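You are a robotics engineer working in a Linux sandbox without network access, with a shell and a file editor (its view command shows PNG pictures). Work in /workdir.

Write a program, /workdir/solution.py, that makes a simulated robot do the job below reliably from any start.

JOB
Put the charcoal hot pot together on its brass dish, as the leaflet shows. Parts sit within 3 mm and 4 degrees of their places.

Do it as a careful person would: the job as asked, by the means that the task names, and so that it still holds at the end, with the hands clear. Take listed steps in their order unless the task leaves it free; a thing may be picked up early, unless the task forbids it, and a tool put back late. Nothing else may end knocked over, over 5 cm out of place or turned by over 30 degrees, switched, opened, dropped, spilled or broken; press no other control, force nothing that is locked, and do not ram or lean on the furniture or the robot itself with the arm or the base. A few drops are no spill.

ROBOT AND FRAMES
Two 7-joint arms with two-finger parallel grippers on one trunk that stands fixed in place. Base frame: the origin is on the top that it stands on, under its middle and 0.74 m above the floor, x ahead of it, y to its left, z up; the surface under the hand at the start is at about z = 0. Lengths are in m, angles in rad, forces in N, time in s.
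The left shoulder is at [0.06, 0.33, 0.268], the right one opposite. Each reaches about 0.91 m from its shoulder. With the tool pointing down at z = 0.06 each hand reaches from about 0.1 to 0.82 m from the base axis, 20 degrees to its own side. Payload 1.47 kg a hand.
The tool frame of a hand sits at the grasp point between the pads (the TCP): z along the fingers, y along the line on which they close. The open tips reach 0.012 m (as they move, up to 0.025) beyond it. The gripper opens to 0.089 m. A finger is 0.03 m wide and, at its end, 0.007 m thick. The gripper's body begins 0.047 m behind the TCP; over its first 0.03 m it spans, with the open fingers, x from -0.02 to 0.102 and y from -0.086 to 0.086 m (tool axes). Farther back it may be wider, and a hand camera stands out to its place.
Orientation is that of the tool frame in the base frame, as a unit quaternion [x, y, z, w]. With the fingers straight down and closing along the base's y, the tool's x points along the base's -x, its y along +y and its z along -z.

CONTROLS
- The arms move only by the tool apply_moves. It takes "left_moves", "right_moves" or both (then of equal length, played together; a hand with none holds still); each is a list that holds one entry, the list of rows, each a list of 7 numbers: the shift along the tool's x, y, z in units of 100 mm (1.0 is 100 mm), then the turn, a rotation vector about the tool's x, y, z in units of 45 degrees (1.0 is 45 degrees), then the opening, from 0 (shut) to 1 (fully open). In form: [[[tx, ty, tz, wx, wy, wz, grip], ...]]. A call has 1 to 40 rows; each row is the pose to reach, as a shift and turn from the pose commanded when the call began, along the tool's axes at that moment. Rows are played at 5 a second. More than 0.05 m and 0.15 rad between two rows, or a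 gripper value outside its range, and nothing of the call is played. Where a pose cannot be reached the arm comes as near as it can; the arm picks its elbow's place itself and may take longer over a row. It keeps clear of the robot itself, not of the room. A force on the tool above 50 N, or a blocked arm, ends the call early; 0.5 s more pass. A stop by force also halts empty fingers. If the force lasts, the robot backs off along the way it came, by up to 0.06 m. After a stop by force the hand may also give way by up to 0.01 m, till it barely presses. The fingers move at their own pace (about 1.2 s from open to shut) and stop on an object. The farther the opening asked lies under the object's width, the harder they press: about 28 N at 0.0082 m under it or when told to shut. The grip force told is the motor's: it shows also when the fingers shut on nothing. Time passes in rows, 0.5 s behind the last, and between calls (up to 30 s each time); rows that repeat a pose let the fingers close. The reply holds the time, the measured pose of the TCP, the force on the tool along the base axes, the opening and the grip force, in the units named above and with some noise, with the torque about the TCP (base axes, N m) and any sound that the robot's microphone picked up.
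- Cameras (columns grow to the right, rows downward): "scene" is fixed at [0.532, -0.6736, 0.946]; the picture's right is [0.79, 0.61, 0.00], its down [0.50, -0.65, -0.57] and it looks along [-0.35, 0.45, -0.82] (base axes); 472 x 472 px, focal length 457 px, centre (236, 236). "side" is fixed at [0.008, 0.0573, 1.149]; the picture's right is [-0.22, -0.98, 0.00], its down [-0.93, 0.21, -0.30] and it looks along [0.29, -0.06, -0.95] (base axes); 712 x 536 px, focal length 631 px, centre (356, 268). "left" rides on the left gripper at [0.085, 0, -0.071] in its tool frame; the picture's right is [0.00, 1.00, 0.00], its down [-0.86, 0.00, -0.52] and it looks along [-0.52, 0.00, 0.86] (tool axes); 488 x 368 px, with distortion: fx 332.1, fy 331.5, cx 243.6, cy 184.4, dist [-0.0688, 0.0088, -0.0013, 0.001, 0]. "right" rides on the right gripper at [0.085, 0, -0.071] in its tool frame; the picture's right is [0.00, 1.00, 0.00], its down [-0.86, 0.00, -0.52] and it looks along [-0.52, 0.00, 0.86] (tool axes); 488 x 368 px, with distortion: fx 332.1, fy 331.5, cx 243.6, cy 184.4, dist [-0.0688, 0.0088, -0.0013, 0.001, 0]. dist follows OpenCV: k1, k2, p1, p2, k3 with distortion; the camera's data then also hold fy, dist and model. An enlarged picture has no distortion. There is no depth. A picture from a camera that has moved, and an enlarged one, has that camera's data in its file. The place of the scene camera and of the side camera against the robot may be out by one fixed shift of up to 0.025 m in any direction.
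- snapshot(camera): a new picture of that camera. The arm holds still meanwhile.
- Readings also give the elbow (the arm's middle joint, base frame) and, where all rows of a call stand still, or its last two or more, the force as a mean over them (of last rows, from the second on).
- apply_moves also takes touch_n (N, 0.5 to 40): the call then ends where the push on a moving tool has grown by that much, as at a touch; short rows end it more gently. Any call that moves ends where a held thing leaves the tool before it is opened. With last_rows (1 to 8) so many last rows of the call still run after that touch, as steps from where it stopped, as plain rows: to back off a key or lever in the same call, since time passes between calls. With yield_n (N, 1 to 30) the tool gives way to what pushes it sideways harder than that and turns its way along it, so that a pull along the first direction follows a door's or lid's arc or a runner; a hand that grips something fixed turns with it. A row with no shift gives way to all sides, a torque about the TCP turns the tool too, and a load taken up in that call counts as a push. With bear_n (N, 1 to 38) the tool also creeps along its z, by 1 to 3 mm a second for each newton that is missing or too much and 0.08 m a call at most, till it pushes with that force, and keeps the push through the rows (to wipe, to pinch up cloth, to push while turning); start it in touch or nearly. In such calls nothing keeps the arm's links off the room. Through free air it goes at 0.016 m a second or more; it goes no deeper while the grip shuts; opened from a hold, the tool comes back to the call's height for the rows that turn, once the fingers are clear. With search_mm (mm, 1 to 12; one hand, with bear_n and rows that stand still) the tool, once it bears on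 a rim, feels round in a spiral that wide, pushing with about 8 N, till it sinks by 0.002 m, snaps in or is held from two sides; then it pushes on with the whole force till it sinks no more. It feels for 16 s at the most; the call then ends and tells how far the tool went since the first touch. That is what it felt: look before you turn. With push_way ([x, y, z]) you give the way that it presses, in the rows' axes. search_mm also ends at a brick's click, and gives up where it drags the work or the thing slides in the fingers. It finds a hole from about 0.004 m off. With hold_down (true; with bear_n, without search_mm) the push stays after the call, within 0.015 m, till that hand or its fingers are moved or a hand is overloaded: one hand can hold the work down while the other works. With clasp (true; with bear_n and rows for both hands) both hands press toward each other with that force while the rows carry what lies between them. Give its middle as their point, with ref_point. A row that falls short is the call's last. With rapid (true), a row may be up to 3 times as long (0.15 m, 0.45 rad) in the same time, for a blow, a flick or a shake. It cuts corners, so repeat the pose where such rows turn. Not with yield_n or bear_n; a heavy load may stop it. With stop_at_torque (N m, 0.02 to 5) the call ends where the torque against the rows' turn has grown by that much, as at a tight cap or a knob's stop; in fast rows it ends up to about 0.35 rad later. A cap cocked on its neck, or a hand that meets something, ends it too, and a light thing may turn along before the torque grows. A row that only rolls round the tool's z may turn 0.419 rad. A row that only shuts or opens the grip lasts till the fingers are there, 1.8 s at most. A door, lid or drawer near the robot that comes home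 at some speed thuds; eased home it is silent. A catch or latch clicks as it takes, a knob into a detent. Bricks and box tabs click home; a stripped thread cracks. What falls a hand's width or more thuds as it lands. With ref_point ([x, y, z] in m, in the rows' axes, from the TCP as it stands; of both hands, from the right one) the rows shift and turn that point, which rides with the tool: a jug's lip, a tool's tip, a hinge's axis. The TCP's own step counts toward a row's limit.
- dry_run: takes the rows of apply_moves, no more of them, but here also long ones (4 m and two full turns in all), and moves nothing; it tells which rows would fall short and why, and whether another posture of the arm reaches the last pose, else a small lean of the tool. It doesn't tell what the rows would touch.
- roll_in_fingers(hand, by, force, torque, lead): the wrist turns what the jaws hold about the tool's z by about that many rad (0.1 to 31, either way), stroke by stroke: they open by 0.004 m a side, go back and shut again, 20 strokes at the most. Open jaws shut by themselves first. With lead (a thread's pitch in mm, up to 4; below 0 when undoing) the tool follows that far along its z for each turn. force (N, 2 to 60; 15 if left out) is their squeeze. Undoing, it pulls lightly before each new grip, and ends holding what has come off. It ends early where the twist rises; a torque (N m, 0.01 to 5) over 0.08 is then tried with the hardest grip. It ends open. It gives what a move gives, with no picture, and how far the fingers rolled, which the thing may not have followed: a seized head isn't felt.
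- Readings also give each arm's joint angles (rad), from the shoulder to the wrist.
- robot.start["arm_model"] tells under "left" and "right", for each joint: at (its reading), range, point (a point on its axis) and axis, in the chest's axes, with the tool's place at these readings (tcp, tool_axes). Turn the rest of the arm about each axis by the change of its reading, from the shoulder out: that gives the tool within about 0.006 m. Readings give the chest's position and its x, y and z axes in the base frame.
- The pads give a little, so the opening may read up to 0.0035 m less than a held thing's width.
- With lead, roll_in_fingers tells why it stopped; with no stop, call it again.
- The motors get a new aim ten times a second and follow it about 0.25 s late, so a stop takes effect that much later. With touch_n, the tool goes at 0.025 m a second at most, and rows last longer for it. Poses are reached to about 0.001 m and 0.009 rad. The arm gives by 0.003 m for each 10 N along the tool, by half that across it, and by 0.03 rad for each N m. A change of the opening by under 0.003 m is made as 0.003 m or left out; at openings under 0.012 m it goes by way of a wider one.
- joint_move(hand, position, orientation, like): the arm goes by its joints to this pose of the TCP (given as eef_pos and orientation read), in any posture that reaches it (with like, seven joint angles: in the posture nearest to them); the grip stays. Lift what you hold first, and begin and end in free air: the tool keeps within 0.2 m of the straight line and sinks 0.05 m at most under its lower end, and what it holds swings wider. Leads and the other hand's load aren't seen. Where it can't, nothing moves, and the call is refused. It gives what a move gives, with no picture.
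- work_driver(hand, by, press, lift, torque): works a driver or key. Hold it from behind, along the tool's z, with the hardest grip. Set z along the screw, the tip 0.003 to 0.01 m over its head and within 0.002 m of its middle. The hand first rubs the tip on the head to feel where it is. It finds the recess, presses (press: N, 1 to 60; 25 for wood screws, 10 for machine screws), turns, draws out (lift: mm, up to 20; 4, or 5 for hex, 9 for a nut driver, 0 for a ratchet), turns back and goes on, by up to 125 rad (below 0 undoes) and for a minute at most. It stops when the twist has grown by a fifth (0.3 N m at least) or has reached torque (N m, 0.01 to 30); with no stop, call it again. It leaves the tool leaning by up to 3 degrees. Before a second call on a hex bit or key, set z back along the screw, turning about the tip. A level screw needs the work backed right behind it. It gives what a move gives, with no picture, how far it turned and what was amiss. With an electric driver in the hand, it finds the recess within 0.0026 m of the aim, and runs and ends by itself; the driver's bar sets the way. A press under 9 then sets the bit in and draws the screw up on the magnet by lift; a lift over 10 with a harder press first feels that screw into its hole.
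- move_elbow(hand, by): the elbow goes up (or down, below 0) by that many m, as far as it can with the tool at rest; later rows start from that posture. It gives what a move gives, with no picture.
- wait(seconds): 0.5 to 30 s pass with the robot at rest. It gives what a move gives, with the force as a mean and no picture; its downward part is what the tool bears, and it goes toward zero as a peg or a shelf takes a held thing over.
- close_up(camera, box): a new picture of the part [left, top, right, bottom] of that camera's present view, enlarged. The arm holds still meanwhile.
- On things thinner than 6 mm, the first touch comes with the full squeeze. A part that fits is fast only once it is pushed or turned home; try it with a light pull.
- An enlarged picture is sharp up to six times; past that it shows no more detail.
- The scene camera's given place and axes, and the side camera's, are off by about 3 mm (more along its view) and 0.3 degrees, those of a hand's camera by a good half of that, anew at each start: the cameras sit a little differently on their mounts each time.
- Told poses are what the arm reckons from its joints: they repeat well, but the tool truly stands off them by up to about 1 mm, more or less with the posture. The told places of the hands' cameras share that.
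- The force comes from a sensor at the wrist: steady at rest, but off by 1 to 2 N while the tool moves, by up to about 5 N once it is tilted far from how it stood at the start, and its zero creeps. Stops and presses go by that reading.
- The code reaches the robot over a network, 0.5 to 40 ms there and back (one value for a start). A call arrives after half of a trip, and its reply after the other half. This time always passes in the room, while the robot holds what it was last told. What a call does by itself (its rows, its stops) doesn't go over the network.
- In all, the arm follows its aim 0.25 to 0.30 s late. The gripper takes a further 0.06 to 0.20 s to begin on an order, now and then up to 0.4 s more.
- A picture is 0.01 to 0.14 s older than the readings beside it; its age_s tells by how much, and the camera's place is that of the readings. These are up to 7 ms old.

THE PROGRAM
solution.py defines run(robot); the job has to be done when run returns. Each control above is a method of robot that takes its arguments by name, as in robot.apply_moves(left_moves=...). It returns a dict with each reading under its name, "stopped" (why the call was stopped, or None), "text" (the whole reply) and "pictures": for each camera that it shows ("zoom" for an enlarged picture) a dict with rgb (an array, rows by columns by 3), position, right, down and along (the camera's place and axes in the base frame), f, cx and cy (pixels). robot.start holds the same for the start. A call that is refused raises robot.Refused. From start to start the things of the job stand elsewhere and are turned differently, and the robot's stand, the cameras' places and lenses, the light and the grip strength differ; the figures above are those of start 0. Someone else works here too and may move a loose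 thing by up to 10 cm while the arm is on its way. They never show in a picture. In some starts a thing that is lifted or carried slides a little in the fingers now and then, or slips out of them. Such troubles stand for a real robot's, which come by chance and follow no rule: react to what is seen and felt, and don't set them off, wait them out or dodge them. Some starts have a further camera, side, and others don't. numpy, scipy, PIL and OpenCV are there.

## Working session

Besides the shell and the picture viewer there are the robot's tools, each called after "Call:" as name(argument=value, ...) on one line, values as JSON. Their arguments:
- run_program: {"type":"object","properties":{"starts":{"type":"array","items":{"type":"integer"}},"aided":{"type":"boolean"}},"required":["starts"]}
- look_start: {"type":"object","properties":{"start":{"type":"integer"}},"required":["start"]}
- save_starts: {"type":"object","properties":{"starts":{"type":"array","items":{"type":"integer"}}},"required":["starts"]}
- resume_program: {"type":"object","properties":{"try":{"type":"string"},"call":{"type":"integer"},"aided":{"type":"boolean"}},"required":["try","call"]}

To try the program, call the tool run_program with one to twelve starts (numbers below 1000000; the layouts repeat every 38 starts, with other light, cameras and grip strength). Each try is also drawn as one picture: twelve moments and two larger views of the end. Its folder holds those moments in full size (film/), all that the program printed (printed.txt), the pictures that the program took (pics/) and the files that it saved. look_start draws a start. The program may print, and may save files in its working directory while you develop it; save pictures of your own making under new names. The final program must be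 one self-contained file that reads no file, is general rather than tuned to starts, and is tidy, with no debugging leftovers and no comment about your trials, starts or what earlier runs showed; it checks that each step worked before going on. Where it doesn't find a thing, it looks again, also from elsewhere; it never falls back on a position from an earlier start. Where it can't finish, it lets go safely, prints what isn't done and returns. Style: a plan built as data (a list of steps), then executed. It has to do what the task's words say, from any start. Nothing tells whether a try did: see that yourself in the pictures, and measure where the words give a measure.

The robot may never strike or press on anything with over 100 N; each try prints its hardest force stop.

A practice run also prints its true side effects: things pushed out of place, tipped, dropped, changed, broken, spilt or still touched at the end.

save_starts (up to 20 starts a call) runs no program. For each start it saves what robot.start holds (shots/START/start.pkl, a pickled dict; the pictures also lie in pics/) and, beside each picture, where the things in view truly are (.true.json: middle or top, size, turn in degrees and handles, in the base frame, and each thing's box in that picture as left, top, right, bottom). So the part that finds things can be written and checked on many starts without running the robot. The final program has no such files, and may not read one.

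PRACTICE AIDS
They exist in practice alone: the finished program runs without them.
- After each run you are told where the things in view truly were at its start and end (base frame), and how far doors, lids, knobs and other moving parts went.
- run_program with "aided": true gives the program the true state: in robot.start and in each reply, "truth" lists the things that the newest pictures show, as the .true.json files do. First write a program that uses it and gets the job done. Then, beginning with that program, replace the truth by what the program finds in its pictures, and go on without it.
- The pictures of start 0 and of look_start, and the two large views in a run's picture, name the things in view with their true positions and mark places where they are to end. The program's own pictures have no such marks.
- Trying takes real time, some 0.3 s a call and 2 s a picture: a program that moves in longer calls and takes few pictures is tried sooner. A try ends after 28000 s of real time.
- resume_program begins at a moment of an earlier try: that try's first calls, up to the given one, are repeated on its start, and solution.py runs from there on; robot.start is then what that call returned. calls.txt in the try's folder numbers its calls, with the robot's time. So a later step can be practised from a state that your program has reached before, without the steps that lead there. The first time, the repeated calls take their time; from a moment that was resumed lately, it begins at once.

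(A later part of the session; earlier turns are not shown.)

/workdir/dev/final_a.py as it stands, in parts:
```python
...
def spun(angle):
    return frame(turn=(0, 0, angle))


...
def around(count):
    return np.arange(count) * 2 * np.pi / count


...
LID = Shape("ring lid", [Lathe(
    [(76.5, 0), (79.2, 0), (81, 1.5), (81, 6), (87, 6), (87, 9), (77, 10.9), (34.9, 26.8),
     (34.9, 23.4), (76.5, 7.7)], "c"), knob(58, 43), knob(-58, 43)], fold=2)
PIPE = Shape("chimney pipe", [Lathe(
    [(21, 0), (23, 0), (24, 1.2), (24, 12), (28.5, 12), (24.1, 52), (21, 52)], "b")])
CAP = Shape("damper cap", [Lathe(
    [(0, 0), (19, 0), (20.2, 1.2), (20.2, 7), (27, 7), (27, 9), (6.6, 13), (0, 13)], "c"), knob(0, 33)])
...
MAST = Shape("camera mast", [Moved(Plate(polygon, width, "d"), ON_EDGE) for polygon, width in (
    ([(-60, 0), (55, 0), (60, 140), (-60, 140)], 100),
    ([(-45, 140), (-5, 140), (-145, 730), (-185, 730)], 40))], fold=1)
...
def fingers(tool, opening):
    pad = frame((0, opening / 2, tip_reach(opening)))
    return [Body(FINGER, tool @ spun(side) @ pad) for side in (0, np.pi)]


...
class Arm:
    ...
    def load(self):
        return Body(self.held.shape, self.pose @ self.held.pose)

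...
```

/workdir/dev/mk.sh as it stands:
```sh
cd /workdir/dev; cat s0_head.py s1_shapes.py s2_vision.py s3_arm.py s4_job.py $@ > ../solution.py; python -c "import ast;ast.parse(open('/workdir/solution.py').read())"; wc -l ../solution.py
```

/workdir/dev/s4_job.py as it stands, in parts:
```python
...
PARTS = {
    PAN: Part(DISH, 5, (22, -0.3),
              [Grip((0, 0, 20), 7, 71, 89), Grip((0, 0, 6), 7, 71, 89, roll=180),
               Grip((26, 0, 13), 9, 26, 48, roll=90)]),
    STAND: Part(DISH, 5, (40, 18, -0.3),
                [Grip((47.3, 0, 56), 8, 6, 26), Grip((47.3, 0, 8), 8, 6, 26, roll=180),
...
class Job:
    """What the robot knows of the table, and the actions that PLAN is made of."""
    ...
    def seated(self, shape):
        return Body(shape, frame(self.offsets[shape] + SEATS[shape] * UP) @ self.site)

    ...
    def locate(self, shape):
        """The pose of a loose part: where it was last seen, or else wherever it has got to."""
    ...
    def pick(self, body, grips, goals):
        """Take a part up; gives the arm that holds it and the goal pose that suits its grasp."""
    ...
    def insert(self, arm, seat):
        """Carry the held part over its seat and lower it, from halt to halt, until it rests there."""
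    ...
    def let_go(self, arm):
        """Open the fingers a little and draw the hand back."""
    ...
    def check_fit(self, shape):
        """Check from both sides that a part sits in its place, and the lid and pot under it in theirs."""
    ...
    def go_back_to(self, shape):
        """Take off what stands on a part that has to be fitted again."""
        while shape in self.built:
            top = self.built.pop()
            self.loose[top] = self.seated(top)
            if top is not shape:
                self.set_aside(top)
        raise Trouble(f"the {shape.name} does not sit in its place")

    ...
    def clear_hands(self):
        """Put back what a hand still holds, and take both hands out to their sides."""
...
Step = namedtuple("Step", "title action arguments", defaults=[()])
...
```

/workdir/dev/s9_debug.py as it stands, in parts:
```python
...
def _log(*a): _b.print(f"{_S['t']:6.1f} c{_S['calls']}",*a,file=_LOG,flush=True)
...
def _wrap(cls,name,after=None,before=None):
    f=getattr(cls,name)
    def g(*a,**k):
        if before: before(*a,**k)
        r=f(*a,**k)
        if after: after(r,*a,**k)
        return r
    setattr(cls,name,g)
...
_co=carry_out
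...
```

```bash
cd /workdir/runs && for d in 034_*; do echo "== $d"; grep "EXP .* back\|EXPT\|PRINT re\|PRINT fit the chim\|PRINT fit the copper pot: the c\|relate\|passed its" $d/log.txt | grep -B2 "EXPT\|PRINT" | grep -v '^--' | sed 's/^ *[0-9.]* //; s/does not sit in its place/NS/' | tr -s ' ' | cut -c1-100 | head -36; done
```

```text
== 034_start159
c297 relate copper pot [-0.7 -0.5 20.3] tilt 0.2 yaw 0.1
c307 relate copper pot [-3.2 -0.6 -0.1] tilt 0.3 yaw 0.0
c307 PRINT fit the copper pot: the copper pot NS
c636 EXP lid -0.3 back pot 1.2 1.1 -0.2 0.50 lid 0.1 -0.6 1.9 0.66 F -0.1 -0.9 1.1
c642 relate ring lid [-2.3 -1.4 0. ] tilt 0.3 yaw 2.0
c697 EXPT the copper pot NS
c916 EXP lid -0.3 back pot -0.9 1.1 -1.8 0.52 lid 0.2 -0.0 2.3 0.68 F -0.3 -0.8 1.8
c922 relate ring lid [ 0.5 -1.3 -0. ] tilt 0.3 yaw 4.1
c922 EXPT the ring lid NS
c990 relate chimney pipe [-3.5 -1.3 -0.1] tilt 1.2 yaw -59.9
c990 relate ring lid [-0.3 0.2 0.2] tilt 0.3 yaw 0.1
c990 PRINT fit the chimney pipe: the chimney pipe NS
c1092 relate chimney pipe [-0.2 0.3 -0.2] tilt 1.3 yaw -2.8
c1092 relate ring lid [ 0. -0.1 -0. ] tilt 0.3 yaw 0.2
c1092 EXPT the chimney pipe NS
c1111 relate chimney pipe [-0.3 0.1 -0.3] tilt 1.2 yaw -3.5
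c1111 relate ring lid [-0.1 0. -0.1] tilt 0.3 yaw 0.1
c1111 PRINT re: the chimney pipe NS
c1130 relate chimney pipe [ 0.2 -0. -0.2] tilt 1.1 yaw -3.4
c1130 relate ring lid [0.3 0.1 0.1] tilt 0.3 yaw 0.2
c1130 PRINT re: the chimney pipe NS
c1149 relate chimney pipe [-0.2 -0.1 -0.3] tilt 1.2 yaw -3.8
c1149 relate ring lid [-0.2 -0. 0. ] tilt 0.3 yaw 0.2
c1149 PRINT re: the chimney pipe NS
c1169 relate chimney pipe [ 0.1 0.1 -0.3] tilt 1.1 yaw -3.9
c1169 relate ring lid [ 0. 0. -0.1] tilt 0.3 yaw 0.2
c1169 PRINT re: the chimney pipe NS
c1188 relate chimney pipe [-0.2 -0.1 -0.4] tilt 1.2 yaw -3.9
c1188 relate ring lid [-0.1 -0.1 -0. ] tilt 0.3 yaw 0.1
c1188 PRINT re: the chimney pipe NS
c1207 relate chimney pipe [ 0. -0. -0.4] tilt 1.1 yaw -3.8
c1207 relate ring lid [-0.1 0. -0.1] tilt 0.3 yaw 0.1
c1207 PRINT re: the chimney pipe NS
c1226 relate chimney pipe [ 0.3 0. -0.3] tilt 1.1 yaw -3.5
c1226 relate ring lid [0.2 0.1 0. ] tilt 0.3 yaw 0.3
c1226 PRINT re: the chimney pipe NS
== 034_start193
c369 relate ring lid [-0.7 -0.7 0.1] tilt 0.3 yaw 0.1
c383 STOP stopped in row 2 (right hand): the force on the tool passed its limit at 50 N (the reading
c383 EXPT the right hand was stopped in row 2 (right hand): the force on the tool passed its limit a
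c713 EXP lid -0.3 back pot -0.8 -0.3 1.6 0.67 lid 1.6 -0.4 0.1 0.68 F -0.3 -0.2 0.4
c719 relate ring lid [ 2.2 -2. 0.1] tilt 0.2 yaw -1.5
c719 EXPT the ring lid NS
c738 relate ring lid [-0.1 -0. 0.2] tilt 0.3 yaw -1.6
c738 PRINT re: the ring lid NS
c839 relate chimney pipe [-0.1 -0.4 -0. ] tilt 0.5 yaw 0.3
c839 relate ring lid [ 5. -5.2 8.5] tilt 9.2 yaw -3.9
c865 EXPT the ring lid NS
== 034_start210
c551 EXP lid -0.3 back pot 1.5 1.7 -1.2 0.56 lid 3.2 2.4 -4.0 0.67 F 0.3 -0.2 -0.1
c557 relate ring lid [-2.2 -1.6 0.1] tilt 0.3 yaw -2.8
c557 EXPT the ring lid NS
c705 EXP lid -0.3 back pot -1.2 1.5 -1.1 0.57 lid -1.6 3.0 -5.5 0.69 F 0.3 -0.3 -0.1
c711 relate ring lid [-0.2 -3. 0.1] tilt 0.2 yaw 1.6
c766 EXPT the copper pot NS
c1164 relate chimney pipe [-0.5 0.5 0.1] tilt 0.3 yaw -0.8
c1164 relate ring lid [3.6 5.3 7.4] tilt 6.7 yaw -4.4
c1189 EXPT the ring lid NS
== 034_start213
== 034_start35
c464 EXP lid -0.3 back pot -0.9 0.6 1.2 0.52 lid -1.5 -1.2 -0.7 0.65 F 0.6 0.5 -0.5
c470 relate ring lid [-0.3 -2.6 0. ] tilt 0.1 yaw -4.6
c470 EXPT the ring lid NS
c621 EXP lid -0.3 back pot -2.5 0.1 -0.1 0.57 lid -2.8 2.4 -0.3 0.67 F -0.1 0.6 -0.6
c627 relate ring lid [-0. 2.4 0. ] tilt 0.1 yaw -0.1
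c682 EXPT the copper pot NS
c964 relate chimney pipe [-1.2 0.9 -0.2] tilt 0.9 yaw -0.6
c964 relate ring lid [ 2.1 -2.3 0.4] tilt 0.1 yaw -0.0
c989 EXPT the ring lid NS
c1129 relate chimney pipe [ 0.1 -0.5 0. ] tilt 0.7 yaw -5.2
c1129 relate ring lid [6.4 2.4 6.9] tilt 6.5 yaw 0.4
c1154 EXPT the ring lid NS
== 034_start36
c596 EXP lid -0.3 back pot -1.4 -0.4 -0.2 0.57 lid -0.5 -1.3 -0.2 0.68 F 0.3 -0.4 0.4
c603 relate ring lid [-0.1 0.1 0.1] tilt 0.3 yaw -0.0
c656 EXPT the copper pot NS
c734 relate broth divider [ 0.3 0.5 42. ] tilt 0.1 yaw -0.3
c745 relate broth divider [-0.6 -0.2 -0.1] tilt 0.1 yaw 0.4
c757 PRINT re: the ring lid has moved
c812 relate ring lid [-0.3 0.9 16. ] tilt 0.2 yaw -0.2
c822 relate ring lid [ 0.3 -1.8 0.1] tilt 0.4 yaw 3.7
c822 PRINT re: the ring lid NS
c934 EXP lid 0.7 back pot -0.9 -0.1 -0.3 0.56 lid 0.3 -1.6 -0.0 0.66 F -0.6 -0.6 0.4
c940 relate ring lid [-0.3 -0.5 0.1] tilt 0.3 yaw 0.2
c993 EXPT the copper pot NS
c1022 PRINT re: the left hand was stopped in row 5 (left hand): the held thing left the tool; the co
c1333 relate chimney pipe [ 0.6 -0.7 -0.1] tilt 0.8 yaw -1.9
c1333 relate ring lid [-0.1 -0. 0.2] tilt 0.4 yaw -1.2
c1333 EXPT the chimney pipe NS
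c1389 relate chimney pipe [-0.4 -0.7 -0.1] tilt 0.7 yaw -2.1
c1389 relate ring lid [-0.2 0. 0.2] tilt 0.3 yaw -1.3
c1389 EXPT the chimney pipe NS
c1477 relate chimney pipe [-0.6 3.8 3.3] tilt 0.1 yaw -2.2
c1477 relate ring lid [0.4 2.4 0.3] tilt 0.3 yaw -1.7
c1477 EXPT the chimney pipe NS
c1525 relate chimney pipe [ 0.9 -4.8 0.1] tilt 0.9 yaw 1.9
c1525 relate ring lid [-0.9 -2.6 0.2] tilt 0.3 yaw -1.1
c1525 PRINT re: the chimney pipe NS
== 034_start77
== 034_start86
c395 EXP lid 0.7 back pot -0.5 -1.1 -0.2 0.68 lid -1.4 -1.7 -0.5 0.76 F 0.6 0.1 -0.4
c400 relate ring lid [ 1.2 -0.8 0.1] tilt 0.1 yaw -0.5
c453 EXPT the copper pot NS
c667 EXP lid 0.7 back pot 0.2 1.5 -1.2 0.64 lid -3.4 1.0 -0.6 0.45 F 0.7 0.4 -0.5
c672 relate ring lid [-3.9 0.4 3.5] tilt 2.5 yaw 0.3
c672 EXPT the ring lid NS
c850 EXP lid -0.3 back pot 1.0 0.6 2.5 0.63 lid -3.2 0.4 -0.3 0.42 F 0.6 0.3 -0.4
c855 relate ring lid [-4.4 0.9 4.6] tilt 3.1 yaw -3.1
c911 EXPT the copper pot NS
c1089 relate chimney pipe [ 0.1 -0. 0.2] tilt 0.8 yaw 1.8
c1089 relate ring lid [-2.2 -5.1 6.4] tilt 5.4 yaw -1.6
c1114 EXPT the ring lid NS
```

```bash
cd /workdir/runs && for p in 193:839 210:1164 35:1129 35:964 86:1089 36:1477; do d=034_start${p%:*}; echo "== $d"; grep "EXP\|relate\|feel\|grasp\|grip\|STOP" $d/log.txt | grep -B11 "c${p#*:} *relate ring" | sed 's/^ *[0-9.]* //' | tr -s ' ' | cut -c1-130; done
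```

```text
== 034_start193
c819 feel None left [ 0.1 0.2 -0.2] F [0.0, -0.2, 0.6] None
c820 grip right 0 0.0512
c825 relate chimney pipe [ 0.3 -0.5 21.2] tilt 0.3 yaw -0.8
c827 EXP pipe 1.5 top pot -0.1 0.1 -0.1 0.63 lid -1.9 -1.4 -1.0 0.34 F -0.2 0.0 -0.1
c828 feel None left [-0.4 -0.7 -0. ] F [-0.2, 0.0, 0.0] None
c829 EXP pipe 1.5 down pot -0.1 0.1 -0.1 0.59 lid -2.0 -1.4 -0.7 0.34 F -0.2 0.0 0.0
c830 grip right 0.0582 0.0575
c831 EXP pipe 1.5 open pot -0.1 0.1 -0.1 0.55 lid -1.9 -1.4 -0.8 0.34 F -0.1 0.0 0.6
c832 feel None left [ 1. 0.2 -0.2] F [-0.2, 0.0, 0.4] None
c833 EXP pipe 1.5 back pot -0.1 0.2 -0.1 0.44 lid -2.1 -1.5 -0.6 0.33 F -0.2 0.0 0.4
c839 relate chimney pipe [-0.1 -0.4 -0. ] tilt 0.5 yaw 0.3
c839 relate ring lid [ 5. -5.2 8.5] tilt 9.2 yaw -3.9
== 034_start210
c1144 feel None left [-0.3 -0.1 0. ] F [0.6, -0.3, 0.7] None
c1145 grip right 0 0.0511
c1150 relate chimney pipe [-0.1 -0.7 22. ] tilt 0.5 yaw 1.3
c1152 EXP pipe 4 top pot -1.2 -0.2 1.3 0.52 lid -2.4 -3.8 -2.1 0.32 F 0.4 -0.2 -0.2
c1153 feel None left [0.3 0.3 0.2] F [0.4, -0.5, -0.4] None
c1154 EXP pipe 4 down pot -1.2 -0.2 1.3 0.48 lid -2.2 -3.9 -2.3 0.32 F 0.4 -0.5 -0.4
c1155 grip right 0.0581 0.058
c1156 EXP pipe 4 open pot -1.0 0.1 1.4 0.44 lid -2.4 -3.8 -2.5 0.32 F 0.4 -0.3 0.5
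c1157 feel None left [ 0.1 -0.1 -0.6] F [0.4, -0.3, 0.4] None
c1158 EXP pipe 4 back pot -1.0 0.1 1.5 0.36 lid -2.4 -3.9 -2.7 0.32 F 0.4 -0.3 0.4
c1164 relate chimney pipe [-0.5 0.5 0.1] tilt 0.3 yaw -0.8
c1164 relate ring lid [3.6 5.3 7.4] tilt 6.7 yaw -4.4
== 034_start35
c1107 grip right 0 0.0515
c1112 relate chimney pipe [-0. -1.3 22. ] tilt 1.0 yaw -0.0
c1115 relate chimney pipe [-1.9 1.2 21.6] tilt 0.3 yaw -0.9
c1117 EXP pipe 0 top pot -0.6 0.1 0.1 0.50 lid -2.4 0.0 0.2 0.33 F 0.3 0.8 -2.2
c1118 feel None left [0.4 0. 0. ] F [0.1, 0.7, -0.6] None
c1119 EXP pipe 0 down pot 0.2 0.4 0.4 0.45 lid 2.4 -0.1 0.2 0.33 F 0.1 0.7 -0.6
c1120 grip right 0.0585 0.058
c1121 EXP pipe 0 open pot 0.2 0.5 0.5 0.44 lid 2.4 0.0 0.2 0.34 F 0.4 1.0 -1.2
c1122 feel None left [ 0.1 0.3 -0.1] F [0.4, 1.0, -1.5] None
c1123 EXP pipe 0 back pot -0.2 0.4 0.5 0.34 lid 2.5 -0.1 0.2 0.33 F 0.4 1.0 -1.5
c1129 relate chimney pipe [ 0.1 -0.5 0. ] tilt 0.7 yaw -5.2
c1129 relate ring lid [6.4 2.4 6.9] tilt 6.5 yaw 0.4
== 034_start35
c944 feel None left [-0. -0.1 -0.3] F [0.3, 0.8, -1.0] None
c945 grip right 0 0.0512
c950 relate chimney pipe [-1. 1.5 21.9] tilt 0.7 yaw -0.9
c952 EXP pipe 1.5 top pot 0.9 -0.2 -0.2 0.53 lid 2.5 -1.2 0.2 0.66 F 0.3 0.8 -1.8
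c953 feel None left [ 0. -0.2 -10.4] F [0.4, 0.9, -1.1] stopped in row 8 (right hand): the force on the tool changed
c954 EXP pipe 1.5 down pot 1.1 -0.4 -0.3 0.54 lid 2.5 -1.2 0.2 0.66 F 0.4 0.9 -1.1
c955 grip right 0.0582 0.0577
c956 EXP pipe 1.5 open pot 0.6 0.1 -0.0 0.42 lid 2.5 -1.2 0.2 0.66 F 0.3 0.9 -0.8
c957 feel None left [-0.2 0.7 -0. ] F [0.4, 0.8, -0.8] None
c958 EXP pipe 1.5 back pot 0.6 0.1 -0.0 0.36 lid 2.5 -1.2 0.2 0.64 F 0.4 0.8 -0.8
c964 relate chimney pipe [-1.2 0.9 -0.2] tilt 0.9 yaw -0.6
c964 relate ring lid [ 2.1 -2.3 0.4] tilt 0.1 yaw -0.0
== 034_start86
c1069 feel None left [-0.7 -0.5 -0.4] F [0.3, 0.1, -0.3] None
c1070 grip right 0 0.0533
c1075 relate chimney pipe [ 0.1 0.5 21.9] tilt 0.7 yaw -0.5
c1077 EXP pipe 1.5 top pot -0.3 0.7 -0.2 0.65 lid -3.2 -1.7 -2.4 0.34 F 0.5 0.2 -1.2
c1078 feel None left [-0.4 -0.6 -0. ] F [0.4, 0.0, -1.3] None
c1079 EXP pipe 1.5 down pot -0.3 0.8 -0.2 0.56 lid -3.2 -1.7 -2.5 0.35 F 0.4 0.0 -1.3
c1080 grip right 0.0603 0.0601
c1081 EXP pipe 1.5 open pot -0.1 0.8 -0.3 0.51 lid -3.2 -1.7 -2.4 0.35 F 0.7 0.0 -0.2
c1082 feel None left [ 0.2 0.2 -0.2] F [0.5, 0.3, -0.2] None
c1083 EXP pipe 1.5 back pot -0.1 0.7 -0.3 0.36 lid -3.2 -1.7 -2.3 0.34 F 0.5 0.3 -0.2
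c1089 relate chimney pipe [ 0.1 -0. 0.2] tilt 0.8 yaw 1.8
c1089 relate ring lid [-2.2 -5.1 6.4] tilt 5.4 yaw -1.6
== 034_start36
c1455 grip left 0 0.0532
c1460 relate chimney pipe [-0.3 -4.5 21.8] tilt 0.4 yaw 0.4
c1463 relate chimney pipe [-0.6 1.8 21.4] tilt 0.2 yaw -2.3
c1465 EXP pipe 0 top pot -2.2 1.6 1.4 0.56 lid -2.6 -0.7 -0.1 0.67 F 0.0 -0.3 0.1
c1466 feel None left [ -0.3 0.3 -12.5] F [-0.1, -0.6, 1.2] stopped in row 8 (left hand): the force on the tool changed 
c1467 EXP pipe 0 down pot -2.2 1.6 1.4 0.56 lid -2.6 -0.7 -0.1 0.66 F -0.1 -0.6 1.2
c1468 grip left 0.0602 0.0605
c1469 EXP pipe 0 open pot -2.0 1.8 1.4 0.54 lid -2.4 -0.6 -0.0 0.66 F -0.1 -0.5 0.6
c1470 feel None left [ 1. -0.6 0.2] F [0.0, -0.3, 0.6] None
c1471 EXP pipe 0 back pot -2.2 1.9 1.6 0.38 lid -2.5 -0.7 -0.1 0.67 F 0.0 -0.3 0.6
c1477 relate chimney pipe [-0.6 3.8 3.3] tilt 0.1 yaw -2.2
c1477 relate ring lid [0.4 2.4 0.3] tilt 0.3 yaw -1.7
```

```bash
cd /workdir/dev && python -c "
import json;T=json.load(open('/workdir/shots/0/pics/000_side.true.json'));print(str(T)[:500])"; cat > x_rel.py <<'EOF'

_REL=[]
def _rec(kind):
    def f(job,*a):
        body,views=a if kind=='relate' else (None,a[:1])
        if kind=='sight' and len(a)>1: return
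        _REL.append(dict(kind=kind,site=job.site.copy(),window=job.window,offsets={p.name:o for p,o in job.offsets.items()},built=[s.name for s in job.built],
            loose=[(s.name,b.pose) for s,b in {**job.loose,**job.fixtures}.items() if s is not MAST],body=body and (body.shape.name,body.pose),held=any(x.held for x in job.arms),
            views=[(v.n,[(o.shape.name,o.pose) for o in v.fingers[2:]]) for v in views],truth=dict(_S['truth']),call=_S['calls']))
        _p.dump(_REL,open('rel.pkl','wb'))
    return f
_wrap(Job,'relate',before=_rec('relate'));_wrap(Job,'sight',before=_rec('sight'))
def _again(job,shape,n):
    for _ in range(n):
        try:
            job.built.remove(shape);job.loose[shape]=job.seated(shape);job.tried.clear()
            seats=[job.seated(shape).pose@spun(t) for t in around(shape.fold or 12)]
            arm,seat=job.pick(job.locate(shape),PARTS[shape].grips[:1],lambda g:seats)
            job.insert(arm,seat);job.let_go(arm);job.check_fit(shape)
        except Trouble as t:
            _log('EXPT',t)
            with suppress(Trouble): job.clear_hands()
            if not _co(job,Step('re',Job.build_up_to,[shape])): return
print=lambda *a:_log('PRINT',*a)
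PARTS[LID]=PARTS[LID]._replace(halts=(70,16,8,1.8))
PARTS[PIPE]=PARTS[PIPE]._replace(halts=(22,16,4))
PARTS[CAP]=PARTS[CAP]._replace(halts=(17,11,1.5))
EOF
sh mk.sh s9_debug.py x_rel.py
```

```text
{'time_s': 0.0, 'things': [{'name': 'brass dish', 'centre': [0.394, -0.05, 0.01], 'size': [0.168, 0.168, 0.019], 'yaw': 5.0, 'tilt': 0, 'foot_top_z': [0.0, 0.019], 'box': [321, 198, 410, 282]}, {'name': 'ash pan', 'centre': [0.201, 0.129, 0.023], 'size': [0.071, 0.071, 0.026], 'yaw': 163.0, 'tilt': 0, 'foot_top_z': [0.01, 0.036], 'box': [270, 337, 311, 379]}, {'name': 'brass fire stand', 'centre': [0.207, 0.302, 0.041], 'size': [0.101, 0.101, 0.062], 'yaw': -27.0, 'tilt': 0, 'foot_top_z': [0.01,
1855 ../solution.py
```

Call:
run_program(starts=[193,210,213,35,36,77,86,159,32,203,45,47], aided=true)

```text
start 193: the program ran to its end; ended at 723 s after 413 calls; force stops 0; side effects: none; picture: runs/035_start193/film.png
truly, at the start (base frame, m): brass dish middle [0.428, -0.203, 0.01], turned 98.0 degrees; ash pan middle [0.213, 0.086, 0.023], turned -178.0 degrees; brass fire stand middle [0.171, 0.222, 0.037], turned -100.0 degrees; iron grate middle [0.194, -0.36, 0.023], turned 165.0 degrees; charcoal briquette middle [0.336, 0.006, 0.03], turned 88.0 degrees; copper hot pot middle [0.394, 0.238, 0.07], turned 113.0 degrees; broth divider middle [0.171, -0.569, 0.026], turned 115.0 degrees; copper ring lid middle [0.471, -0.542, 0.032], turned -165.0 degrees; chimney pipe middle [0.483, 0.017, 0.036], turned 163.0 degrees; damper cap middle [0.442, -0.348, 0.027], turned 70.0 degrees; white board middle [0.361, 0.156, 0.005], turned -90.0 degrees; cream board middle [0.363, -0.494, 0.005], turned -91.0 degrees; hot pot leaflet middle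 [0.638, -0.196, 0.133], turned -90.0 degrees
truly, at the end (base frame, m): brass dish middle [0.428, -0.203, 0.01], turned 98.0 degrees; ash pan middle [0.428, -0.203, 0.018], turned -178.0 degrees; brass fire stand middle [0.429, -0.202, 0.036], turned 169.0 degrees; charcoal briquette middle [0.429, -0.202, 0.071], turned 108.0 degrees; copper hot pot middle [0.429, -0.203, 0.117], turned -12.0 degrees; copper ring lid middle [0.43, -0.205, 0.141], turned -13.0 degrees; chimney pipe middle [0.429, -0.203, 0.191], turned 152.0 degrees; damper cap middle [0.428, -0.203, 0.227], turned 120.0 degrees; white board middle [0.361, 0.156, 0.005], turned -90.0 degrees; cream board middle [0.363, -0.494, 0.005], turned -91.0 degrees; bamboo tray middle [0.528, 0.5, 0.011], turned -90.0 degrees
robot 723s real 835s cpu 118s pics 126

start 210: the program ran to its end; ended at 756 s after 417 calls; force stops 0; side effects: none; picture: runs/035_start210/film.png
truly, at the start (base frame, m): brass dish middle [0.296, -0.218, 0.01], turned -89.0 degrees; ash pan middle [0.138, -0.059, 0.02], turned 126.0 degrees; brass fire stand middle [0.208, 0.151, 0.041], turned -173.0 degrees; iron grate middle [0.105, -0.484, 0.02], turned -137.0 degrees; charcoal briquette middle [0.283, -0.062, 0.03], turned -170.0 degrees; copper hot pot middle [0.441, 0.146, 0.07], turned 167.0 degrees; broth divider middle [0.143, -0.671, 0.029], turned -128.0 degrees; copper ring lid middle [0.479, -0.592, 0.031], turned -164.0 degrees; chimney pipe middle [0.375, -0.039, 0.036], turned 52.0 degrees; damper cap middle [0.374, -0.382, 0.023], turned 54.0 degrees; hot pot leaflet middle [0.598, -0.242, 0.133], turned -89.0 degrees; white board middle [0.313, 0.09, 0.005], turned -90.0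 degrees; cream board middle [0.31, -0.556, 0.005], turned -88.0 degrees
truly, at the end (base frame, m): brass dish middle [0.296, -0.218, 0.01], turned -89.0 degrees; ash pan middle [0.296, -0.218, 0.018], turned 70.0 degrees; brass fire stand middle [0.296, -0.218, 0.036], turned -172.0 degrees; iron grate middle [0.296, -0.218, 0.06], turned -52.0 degrees; charcoal briquette middle [0.297, -0.218, 0.071], turned -173.0 degrees; copper hot pot middle [0.296, -0.217, 0.117], turned -172.0 degrees; broth divider middle [0.311, -0.207, 0.094], turned -52.0 degrees; copper ring lid middle [0.296, -0.218, 0.141], turned 8.0 degrees; chimney pipe middle [0.297, -0.217, 0.191], turned 33.0 degrees; damper cap middle [0.297, -0.217, 0.227], turned 127.0 degrees; cream board middle [0.31, -0.556, 0.005], turned -88.0 degrees; white board middle [0.313, 0.09, 0.005], turned -90.0 degrees; bamboo tray middle [0.478, 0.45, 0.011], turned -90.0 degrees
robot 756s real 851s cpu 117s pics 124

start 213: the program ran to its end; ended at 795 s after 447 calls; force stops 0; side effects: none; picture: runs/035_start213/film.png
truly, at the start (base frame, m): brass dish middle [0.333, -0.186, 0.01], turned -101.0 degrees; ash pan middle [0.158, -0.011, 0.013], turned -25.0 degrees; brass fire stand middle [0.245, 0.244, 0.041], turned -80.0 degrees; iron grate middle [0.143, -0.442, 0.021], turned -72.0 degrees; charcoal briquette middle [0.327, -0.033, 0.026], turned 17.0 degrees; copper hot pot middle [0.462, 0.229, 0.07], turned 114.0 degrees; broth divider middle [0.215, -0.629, 0.029], turned 26.0 degrees; copper ring lid middle [0.479, -0.552, 0.032], turned -94.0 degrees; chimney pipe middle [0.481, 0.006, 0.036], turned -40.0 degrees; damper cap middle [0.32, -0.375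, 0.027], turned 60.0 degrees; cream board middle [0.333, -0.474, 0.005], turned -88.0 degrees; white board middle [0.363, 0.14, 0.005], turned -90.0 degrees; hot pot leaflet middle [0.65, -0.202, 0.133], turned -91.0 degrees
truly, at the end (base frame, m): brass dish middle [0.333, -0.186, 0.01], turned -101.0 degrees; ash pan middle [0.333, -0.186, 0.018], turned -25.0 degrees; brass fire stand middle [0.333, -0.186, 0.036], turned -171.0 degrees; iron grate middle [0.333, -0.187, 0.06], turned 39.0 degrees; charcoal briquette middle [0.334, -0.186, 0.071], turned 69.0 degrees; copper hot pot middle [0.333, -0.185, 0.117], turned 9.0 degrees; broth divider middle [0.316, -0.179, 0.094], turned 69.0 degrees; copper ring lid middle [0.333, -0.186, 0.141], turned 10.0 degrees; chimney pipe middle [0.333, -0.186, 0.191], turned -59.0 degrees; damper cap middle [0.334, -0.185, 0.227], turned 102.0 degrees; white board middle [0.363, 0.14, 0.005], turned -90.0 degrees; cream board middle [0.333, -0.474, 0.005], turned -88.0 degrees; bamboo tray middle [0.528, 0.5, 0.011], turned -90.0 degrees
robot 795s real 880s cpu 129s pics 132

start 35: the program ran to its end; ended at 1135 s after 660 calls; force stops 0; side effects: none; picture: runs/035_start35/film.png
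truly, at the start (base frame, m): brass dish middle [0.328, -0.19, 0.01], turned 51.0 degrees; ash pan middle [0.233, -0.013, 0.023], turned 163.0 degrees; brass fire stand middle [0.232, 0.184, 0.041], turned -45.0 degrees; iron grate middle [0.19, -0.425, 0.025], turned 61.0 degrees; charcoal briquette middle [0.369, 0.015, 0.03], turned 131.0 degrees; copper hot pot middle [0.427, 0.217, 0.07], turned -103.0 degrees; broth divider middle [0.149, -0.598, 0.029], turned -119.0 degrees; copper ring lid middle [0.418, -0.584, 0.032], turned 109.0 degrees; chimney pipe middle [0.473, 0.009, 0.036], turned -170.0 degrees; damper cap middle [0.413, -0.369, 0.027], turned 65.0 degrees; white board middle [0.349, 0.14, 0.005], turned -87.0 degrees; cream board middle [0.322, -0.496, 0.005], turned -85.0 degrees; hot pot leaflet middle [0.652, -0.149, 0.133], turned -90.0 degrees
truly, at the end (base frame, m): brass dish middle [0.328, -0.19, 0.01], turned 51.0 degrees; ash pan middle [0.328, -0.19, 0.018], turned 163.0 degrees; brass fire stand middle [0.328, -0.19, 0.036], turned -71.0 degrees; iron grate middle [0.329, -0.191, 0.06], turned 108.0 degrees; charcoal briquette middle [0.329, -0.191, 0.071], turned 109.0 degrees; copper hot pot middle [0.328, -0.19, 0.117], turned -72.0 degrees; broth divider middle [0.346, -0.184, 0.094], turned -72.0 degrees; copper ring lid middle [0.329, -0.19, 0.141], turned 108.0 degrees; chimney pipe middle [0.328, -0.19, 0.191], turned 178.0 degrees; damper cap middle [0.328, -0.189, 0.227], turned 153.0 degrees; white board middle [0.349, 0.14, 0.005], turned -87.0 degrees; cream board middle [0.322, -0.496, 0.005], turned -85.0 degrees; bamboo tray middle [0.528, 0.5, 0.011], turned -90.0 degrees
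robot 1135s real 1159s cpu 175s pics 179

start 36: the program ran to its end; ended at 1184 s after 649 calls; force stops 0; side effects: none; picture: runs/035_start36/film.png
truly, at the start (base frame, m): brass dish middle [0.397, 0.002, 0.01], turned -78.0 degrees; ash pan middle [0.257, 0.173, 0.022], turned 23.0 degrees; brass fire stand middle [0.186, 0.413, 0.039], turned 43.0 degrees; iron grate middle [0.157, -0.182, 0.021], turned 167.0 degrees; charcoal briquette middle [0.344, 0.257, 0.03], turned -79.0 degrees; copper hot pot middle [0.509, 0.355, 0.07], turned 1.0 degrees; broth divider middle [0.245, -0.363, 0.033], turned -96.0 degrees; copper ring lid middle [0.525, -0.373, 0.031], turned -56.0 degrees; chimney pipe middle [0.481, 0.183, 0.036], turned 32.0 degrees; damper cap middle [0.385, -0.176, 0.027], turned 114.0 degrees; hot pot leaflet middle [0.636, 0.036, 0.133], turned -90.0 degrees; white board middle [0.363, 0.34, 0.005], turned -90.0 degrees; cream board middle [0.353, -0.317, 0.005], turned -86.0 degrees
truly, at the end (base frame, m): brass dish middle [0.397, 0.002, 0.01], turned -78.0 degrees; ash pan middle [0.397, 0.002, 0.018], turned 55.0 degrees; brass fire stand middle [0.398, 0.003, 0.036], turned -18.0 degrees; iron grate middle [0.397, 0.002, 0.06], turned 161.0 degrees; charcoal briquette middle [0.397, 0.003, 0.071], turned -79.0 degrees; copper hot pot middle [0.398, 0.002, 0.117], turned 162.0 degrees; broth divider middle [0.41, -0.01, 0.094], turned -139.0 degrees; copper ring lid middle [0.398, 0.003, 0.141], turned -18.0 degrees; chimney pipe middle [0.398, 0.004, 0.191], turned 12.0 degrees; damper cap middle [0.398, 0.004, 0.227], turned -146.0 degrees; white board middle [0.363, 0.34, 0.005], turned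 -90.0 degrees; cream board middle [0.353, -0.317, 0.005], turned -86.0 degrees; bamboo tray middle [0.528, 0.7, 0.011], turned -90.0 degrees
robot 1184s real 1210s cpu 189s pics 183

start 77: the program ran to its end; ended at 820 s after 450 calls; force stops 0; side effects: none; picture: runs/035_start77/film.png
truly, at the start (base frame, m): brass dish middle [0.362, 0.119, 0.01], turned -64.0 degrees; ash pan middle [0.212, 0.341, 0.023], turned -39.0 degrees; brass fire stand middle [0.199, 0.538, 0.041], turned 82.0 degrees; iron grate middle [0.191, -0.135, 0.025], turned -162.0 degrees; charcoal briquette middle [0.357, 0.317, 0.03], turned -145.0 degrees; copper hot pot middle [0.475, 0.53, 0.07], turned -57.0 degrees; broth divider middle [0.236, -0.305, 0.033], turned 15.0 degrees; copper ring lid middle [0.47, -0.294, 0.031], turned -162.0 degrees; chimney pipe middle [0.488, 0.302, 0.036], turned 129.0 degrees; damper cap middle [0.315, -0.049, 0.027], turned 2.0 degrees; hot pot leaflet middle [0.647, 0.114, 0.133], turned -90.0 degrees; white board middle [0.358, 0.457, 0.005], turned -89.0 degrees; cream board middle [0.339, -0.206, 0.005], turned -82.0 degrees
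truly, at the end (base frame, m): brass dish middle [0.362, 0.119, 0.01], turned -64.0 degrees; ash pan middle [0.363, 0.119, 0.018], turned -69.0 degrees; brass fire stand middle [0.362, 0.119, 0.036], turned 50.0 degrees; iron grate middle [0.362, 0.119, 0.06], turned -160.0 degrees; charcoal briquette middle [0.362, 0.12, 0.071], turned 171.0 degrees; copper hot pot middle [0.362, 0.12, 0.117], turned -129.0 degrees; broth divider middle [0.359, 0.101, 0.094], turned 171.0 degrees; copper ring lid middle [0.362, 0.119, 0.141], turned 51.0 degrees; chimney pipe middle [0.362, 0.119, 0.191], turned 88.0 degrees; damper cap middle [0.363, 0.119, 0.227], turned 23.0 degrees; white board middle [0.358, 0.457, 0.005], turned -89.0 degrees; cream board middle [0.339, -0.206, 0.005], turned -82.0 degrees; bamboo tray middle [0.528, 0.8, 0.011], turned -90.0 degrees
robot 820s real 952s cpu 154s pics 135

start 86: the program ran to its end; ended at 702 s after 403 calls; force stops 0; side effects: none; picture: runs/035_start86/film.png
truly, at the start (base frame, m): brass dish middle [0.312, -0.206, 0.01], turned -114.0 degrees; ash pan middle [0.152, -0.015, 0.013], turned -147.0 degrees; brass fire stand middle [0.224, 0.156, 0.041], turned 92.0 degrees; iron grate middle [0.219, -0.423, 0.025], turned -83.0 degrees; charcoal briquette middle [0.303, 0.029, 0.03], turned 139.0 degrees; copper hot pot middle [0.448, 0.236, 0.07], turned 91.0 degrees; broth divider middle [0.161, -0.585, 0.029], turned -130.0 degrees; copper ring lid middle [0.472, -0.595, 0.031], turned 133.0 degrees; chimney pipe middle [0.467, -0.009, 0.036], turned -34.0 degrees; damper cap middle [0.418, -0.378, 0.027], turned 3.0 degrees; hot pot leaflet middle [0.646, -0.165, 0.133], turned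 -90.0 degrees; white board middle [0.36, 0.142, 0.005], turned -91.0 degrees; cream board middle [0.335, -0.51, 0.005], turned -83.0 degrees
truly, at the end (base frame, m): brass dish middle [0.312, -0.206, 0.01], turned -114.0 degrees; ash pan middle [0.312, -0.206, 0.018], turned -147.0 degrees; brass fire stand middle [0.313, -0.205, 0.036], turned 62.0 degrees; iron grate middle [0.313, -0.205, 0.06], turned -28.0 degrees; charcoal briquette middle [0.312, -0.206, 0.071], turned 122.0 degrees; copper hot pot middle [0.313, -0.205, 0.117], turned 63.0 degrees; broth divider middle [0.329, -0.196, 0.094], turned -58.0 degrees; copper ring lid middle [0.312, -0.205, 0.141], turned 62.0 degrees; chimney pipe middle [0.313, -0.206, 0.191], turned -62.0 degrees; damper cap middle [0.313, -0.205, 0.227], turned 36.0 degrees; white board middle [0.36, 0.142, 0.005], turned -91.0 degrees; cream board middle [0.335, -0.51, 0.005], turned -83.0 degrees; bamboo tray middle [0.528, 0.5, 0.011], turned -90.0 degrees
robot 702s real 797s cpu 116s pics 122

start 159: the program ran to its end; ended at 1231 s after 691 calls; force stops 0; side effects: none; picture: runs/035_start159/film.png
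truly, at the start (base frame, m): brass dish middle [0.4, -0.05, 0.01], turned 74.0 degrees; ash pan middle [0.199, 0.15, 0.022], turned 36.0 degrees; brass fire stand middle [0.222, 0.337, 0.041], turned -130.0 degrees; iron grate middle [0.273, -0.225, 0.025], turned 173.0 degrees; charcoal briquette middle [0.304, 0.108, 0.03], turned 28.0 degrees; copper hot pot middle [0.513, 0.33, 0.07], turned -150.0 degrees; broth divider middle [0.245, -0.43, 0.033], turned -169.0 degrees; copper ring lid middle [0.46, -0.481, 0.031], turned 79.0 degrees; chimney pipe middle [0.46, 0.126, 0.036], turned -176.0 degrees; damper cap middle [0.421, -0.271, 0.027], turned -86.0 degrees; hot pot leaflet middle [0.649, -0.114, 0.133], turned -90.0 degrees; white board middle [0.363, 0.24, 0.005], turned -90.0 degrees; cream board middle [0.357, -0.367, 0.005], turned -89.0 degrees
truly, at the end (base frame, m): brass dish middle [0.4, -0.05, 0.01], turned 74.0 degrees; ash pan middle [0.401, -0.049, 0.018], turned 68.0 degrees; brass fire stand middle [0.4, -0.05, 0.036], turned 79.0 degrees; iron grate middle [0.4, -0.05, 0.06], turned -161.0 degrees; charcoal briquette middle [0.4, -0.05, 0.071], turned 20.0 degrees; copper hot pot middle [0.4, -0.051, 0.117], turned -99.0 degrees; broth divider middle [0.383, -0.047, 0.094], turned 82.0 degrees; copper ring lid middle [0.399, -0.05, 0.141], turned 79.0 degrees; chimney pipe middle [0.4, -0.049, 0.191], turned -159.0 degrees; damper cap middle [0.4, -0.048, 0.227], turned -162.0 degrees; cream board middle [0.357, -0.367, 0.005], turned -89.0 degrees; white board middle [0.363, 0.24, 0.005], turned -90.0 degrees; bamboo tray middle [0.528, 0.6, 0.011], turned -90.0 degrees
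robot 1231s real 1270s cpu 203s pics 202

start 32: the program ran to its end; ended at 724 s after 409 calls; force stops 0; side effects: none; picture: runs/035_start32/film.png
truly, at the start (base frame, m): brass dish middle [0.339, 0.037, 0.01], turned 175.0 degrees; ash pan middle [0.212, 0.206, 0.023], turned 20.0 degrees; brass fire stand middle [0.185, 0.427, 0.039], turned -145.0 degrees; iron grate middle [0.204, -0.17, 0.025], turned 51.0 degrees; charcoal briquette middle [0.339, 0.225, 0.03], turned -92.0 degrees; copper hot pot middle [0.457, 0.444, 0.07], turned 154.0 degrees; broth divider middle [0.286, -0.408, 0.031], turned -64.0 degrees; copper ring lid middle [0.491, -0.35, 0.032], turned -175.0 degrees; chimney pipe middle [0.419, 0.207, 0.036], turned 173.0 degrees; damper cap middle [0.32, -0.151, 0.027], turned 86.0 degrees; hot pot leaflet middle [0.638, 0.03, 0.133], turned -90.0 degrees; white board middle [0.358, 0.345, 0.005], turned -92.0 degrees; cream board middle [0.357, -0.283, 0.005], turned -91.0 degrees; bamboo tray middle [0.528, 0.7, 0.011], turned -90.0 degrees
truly, at the end (base frame, m): brass dish middle [0.339, 0.037, 0.01], turned 175.0 degrees; brass fire stand middle [0.339, 0.037, 0.036], turned 153.0 degrees; iron grate middle [0.34, 0.037, 0.06], turned 64.0 degrees; copper hot pot middle [0.339, 0.036, 0.117], turned -26.0 degrees; broth divider middle [0.329, 0.052, 0.094], turned 34.0 degrees; copper ring lid middle [0.339, 0.037, 0.141], turned -26.0 degrees; chimney pipe middle [0.339, 0.037, 0.191], turned 148.0 degrees; damper cap middle [0.339, 0.037, 0.227], turned 118.0 degrees; cream board middle [0.357, -0.283, 0.005], turned -91.0 degrees; white board middle [0.358, 0.345, 0.005], turned -92.0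 degrees; bamboo tray middle [0.528, 0.7, 0.011], turned -90.0 degrees
robot 724s real 842s cpu 120s pics 122

start 203: the program ran to its end; ended at 895 s after 498 calls; force stops 0; side effects: none; picture: runs/035_start203/film.png
truly, at the start (base frame, m): brass dish middle [0.4, 0.234, 0.01], turned -1.0 degrees; ash pan middle [0.182, 0.385, 0.019], turned 176.0 degrees; brass fire stand middle [0.272, 0.609, 0.041], turned -176.0 degrees; iron grate middle [0.137, 0.072, 0.015], turned 135.0 degrees; charcoal briquette middle [0.304, 0.391, 0.03], turned -155.0 degrees; copper hot pot middle [0.501, 0.6, 0.07], turned 173.0 degrees; broth divider middle [0.192, -0.14, 0.031], turned -143.0 degrees; copper ring lid middle [0.42, -0.236, 0.032], turned 67.0 degrees; chimney pipe middle [0.485, 0.412, 0.036], turned 147.0 degrees; damper cap middle [0.393, 0.056, 0.027], turned -26.0 degrees; cream board middle [0.347, -0.081, 0.005], turned -89.0 degrees; white board middle [0.363, 0.54, 0.005], turned -90.0 degrees; hot pot leaflet middle [0.638, 0.23, 0.133], turned -90.0 degrees
truly, at the end (base frame, m): brass dish middle [0.4, 0.234, 0.01], turned -1.0 degrees; ash pan middle [0.4, 0.234, 0.018], turned 118.0 degrees; brass fire stand middle [0.4, 0.234, 0.036], turned 55.0 degrees; iron grate middle [0.399, 0.233, 0.06], turned -154.0 degrees; charcoal briquette middle [0.4, 0.234, 0.071], turned 175.0 degrees; copper hot pot middle [0.4, 0.235, 0.117], turned 56.0 degrees; broth divider middle [0.417, 0.242, 0.094], turned -64.0 degrees; copper ring lid middle [0.401, 0.234, 0.141], turned -124.0 degrees; chimney pipe middle [0.399, 0.234, 0.191], turned 112.0 degrees; damper cap middle [0.399, 0.234, 0.227], turned -118.0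 degrees; cream board middle [0.347, -0.081, 0.005], turned -89.0 degrees; white board middle [0.363, 0.54, 0.005], turned -90.0 degrees; bamboo tray middle [0.528, 0.9, 0.011], turned -90.0 degrees
robot 895s real 979s cpu 151s pics 146

start 45: the program ran to its end; ended at 752 s after 421 calls; force stops 0; side effects: none; picture: runs/035_start45/film.png
truly, at the start (base frame, m): brass dish middle [0.4, -0.05, 0.01], turned 74.0 degrees; ash pan middle [0.199, 0.15, 0.022], turned 36.0 degrees; brass fire stand middle [0.222, 0.337, 0.041], turned -130.0 degrees; iron grate middle [0.273, -0.225, 0.025], turned 173.0 degrees; charcoal briquette middle [0.304, 0.108, 0.03], turned 28.0 degrees; copper hot pot middle [0.513, 0.33, 0.07], turned -150.0 degrees; broth divider middle [0.245, -0.43, 0.033], turned -169.0 degrees; copper ring lid middle [0.459, -0.481, 0.031], turned 79.0 degrees; chimney pipe middle [0.46, 0.126, 0.036], turned -176.0 degrees; damper cap middle [0.421, -0.271, 0.027], turned -86.0 degrees; white board middle [0.363, 0.24, 0.005], turned -90.0 degrees; hot pot leaflet middle [0.649, -0.115, 0.133], turned -90.0 degrees; cream board middle [0.357, -0.367, 0.005], turned -89.0 degrees; bamboo tray middle [0.528, 0.6, 0.011], turned -90.0 degrees
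truly, at the end (base frame, m): brass dish middle [0.4, -0.05, 0.01], turned 74.0 degrees; brass fire stand middle [0.4, -0.05, 0.036], turned 78.0 degrees; iron grate middle [0.4, -0.05, 0.06], turned -162.0 degrees; charcoal briquette middle [0.4, -0.05, 0.071], turned 19.0 degrees; copper hot pot middle [0.401, -0.05, 0.117], turned -102.0 degrees; broth divider middle [0.406, -0.067, 0.094], turned -162.0 degrees; copper ring lid middle [0.401, -0.05, 0.141], turned 79.0 degrees; chimney pipe middle [0.401, -0.05, 0.191], turned -155.0 degrees; damper cap middle [0.401, -0.049, 0.227], turned -70.0 degrees; cream board middle [0.357, -0.367, 0.005], turned -89.0 degrees; white board middle [0.363, 0.24, 0.005], turned -90.0 degrees; bamboo tray middle [0.528, 0.6, 0.011], turned -90.0 degrees
robot 752s real 851s cpu 120s pics 126

start 47: the program ran to its end; ended at 708 s after 396 calls; force stops 0; side effects: none; picture: runs/035_start47/film.png
truly, at the start (base frame, m): brass dish middle [0.362, -0.166, 0.01], turned -177.0 degrees; ash pan middle [0.142, -0.019, 0.013], turned 57.0 degrees; brass fire stand middle [0.207, 0.211, 0.041], turned 12.0 degrees; iron grate middle [0.192, -0.395, 0.024], turned -47.0 degrees; charcoal briquette middle [0.361, 0.009, 0.03], turned 0.0 degrees; copper hot pot middle [0.398, 0.244, 0.07], turned 96.0 degrees; broth divider middle [0.206, -0.586, 0.029], turned -82.0 degrees; copper ring lid middle [0.492, -0.644, 0.029], turned -176.0 degrees; chimney pipe middle [0.433, 0.007, 0.036], turned -92.0 degrees; damper cap middle [0.366, -0.369, 0.027], turned 85.0 degrees; hot pot leaflet middle [0.649, -0.156, 0.133], turned -90.0 degrees; white board middle [0.352, 0.124, 0.005], turned -92.0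 degrees; cream board middle [0.362, -0.518, 0.005], turned -88.0 degrees
truly, at the end (base frame, m): brass dish middle [0.362, -0.166, 0.01], turned -177.0 degrees; ash pan middle [0.362, -0.167, 0.018], turned 27.0 degrees; brass fire stand middle [0.362, -0.167, 0.036], turned -48.0 degrees; iron grate middle [0.363, -0.167, 0.06], turned -18.0 degrees; charcoal briquette middle [0.363, -0.166, 0.071], turned -47.0 degrees; copper hot pot middle [0.362, -0.167, 0.117], turned -48.0 degrees; broth divider middle [0.376, -0.154, 0.094], turned -48.0 degrees; copper ring lid middle [0.362, -0.166, 0.141], turned -48.0 degrees; chimney pipe middle [0.362, -0.166, 0.191], turned -111.0 degrees; damper cap middle [0.362, -0.166, 0.227], turned 128.0 degrees; cream board middle [0.362, -0.518, 0.005], turned -88.0 degrees; white board middle [0.352, 0.124, 0.005], turned -92.0 degrees; bamboo tray middle [0.528, 0.5, 0.011], turned -90.0 degrees
robot 708s real 808s cpu 116s pics 120
```

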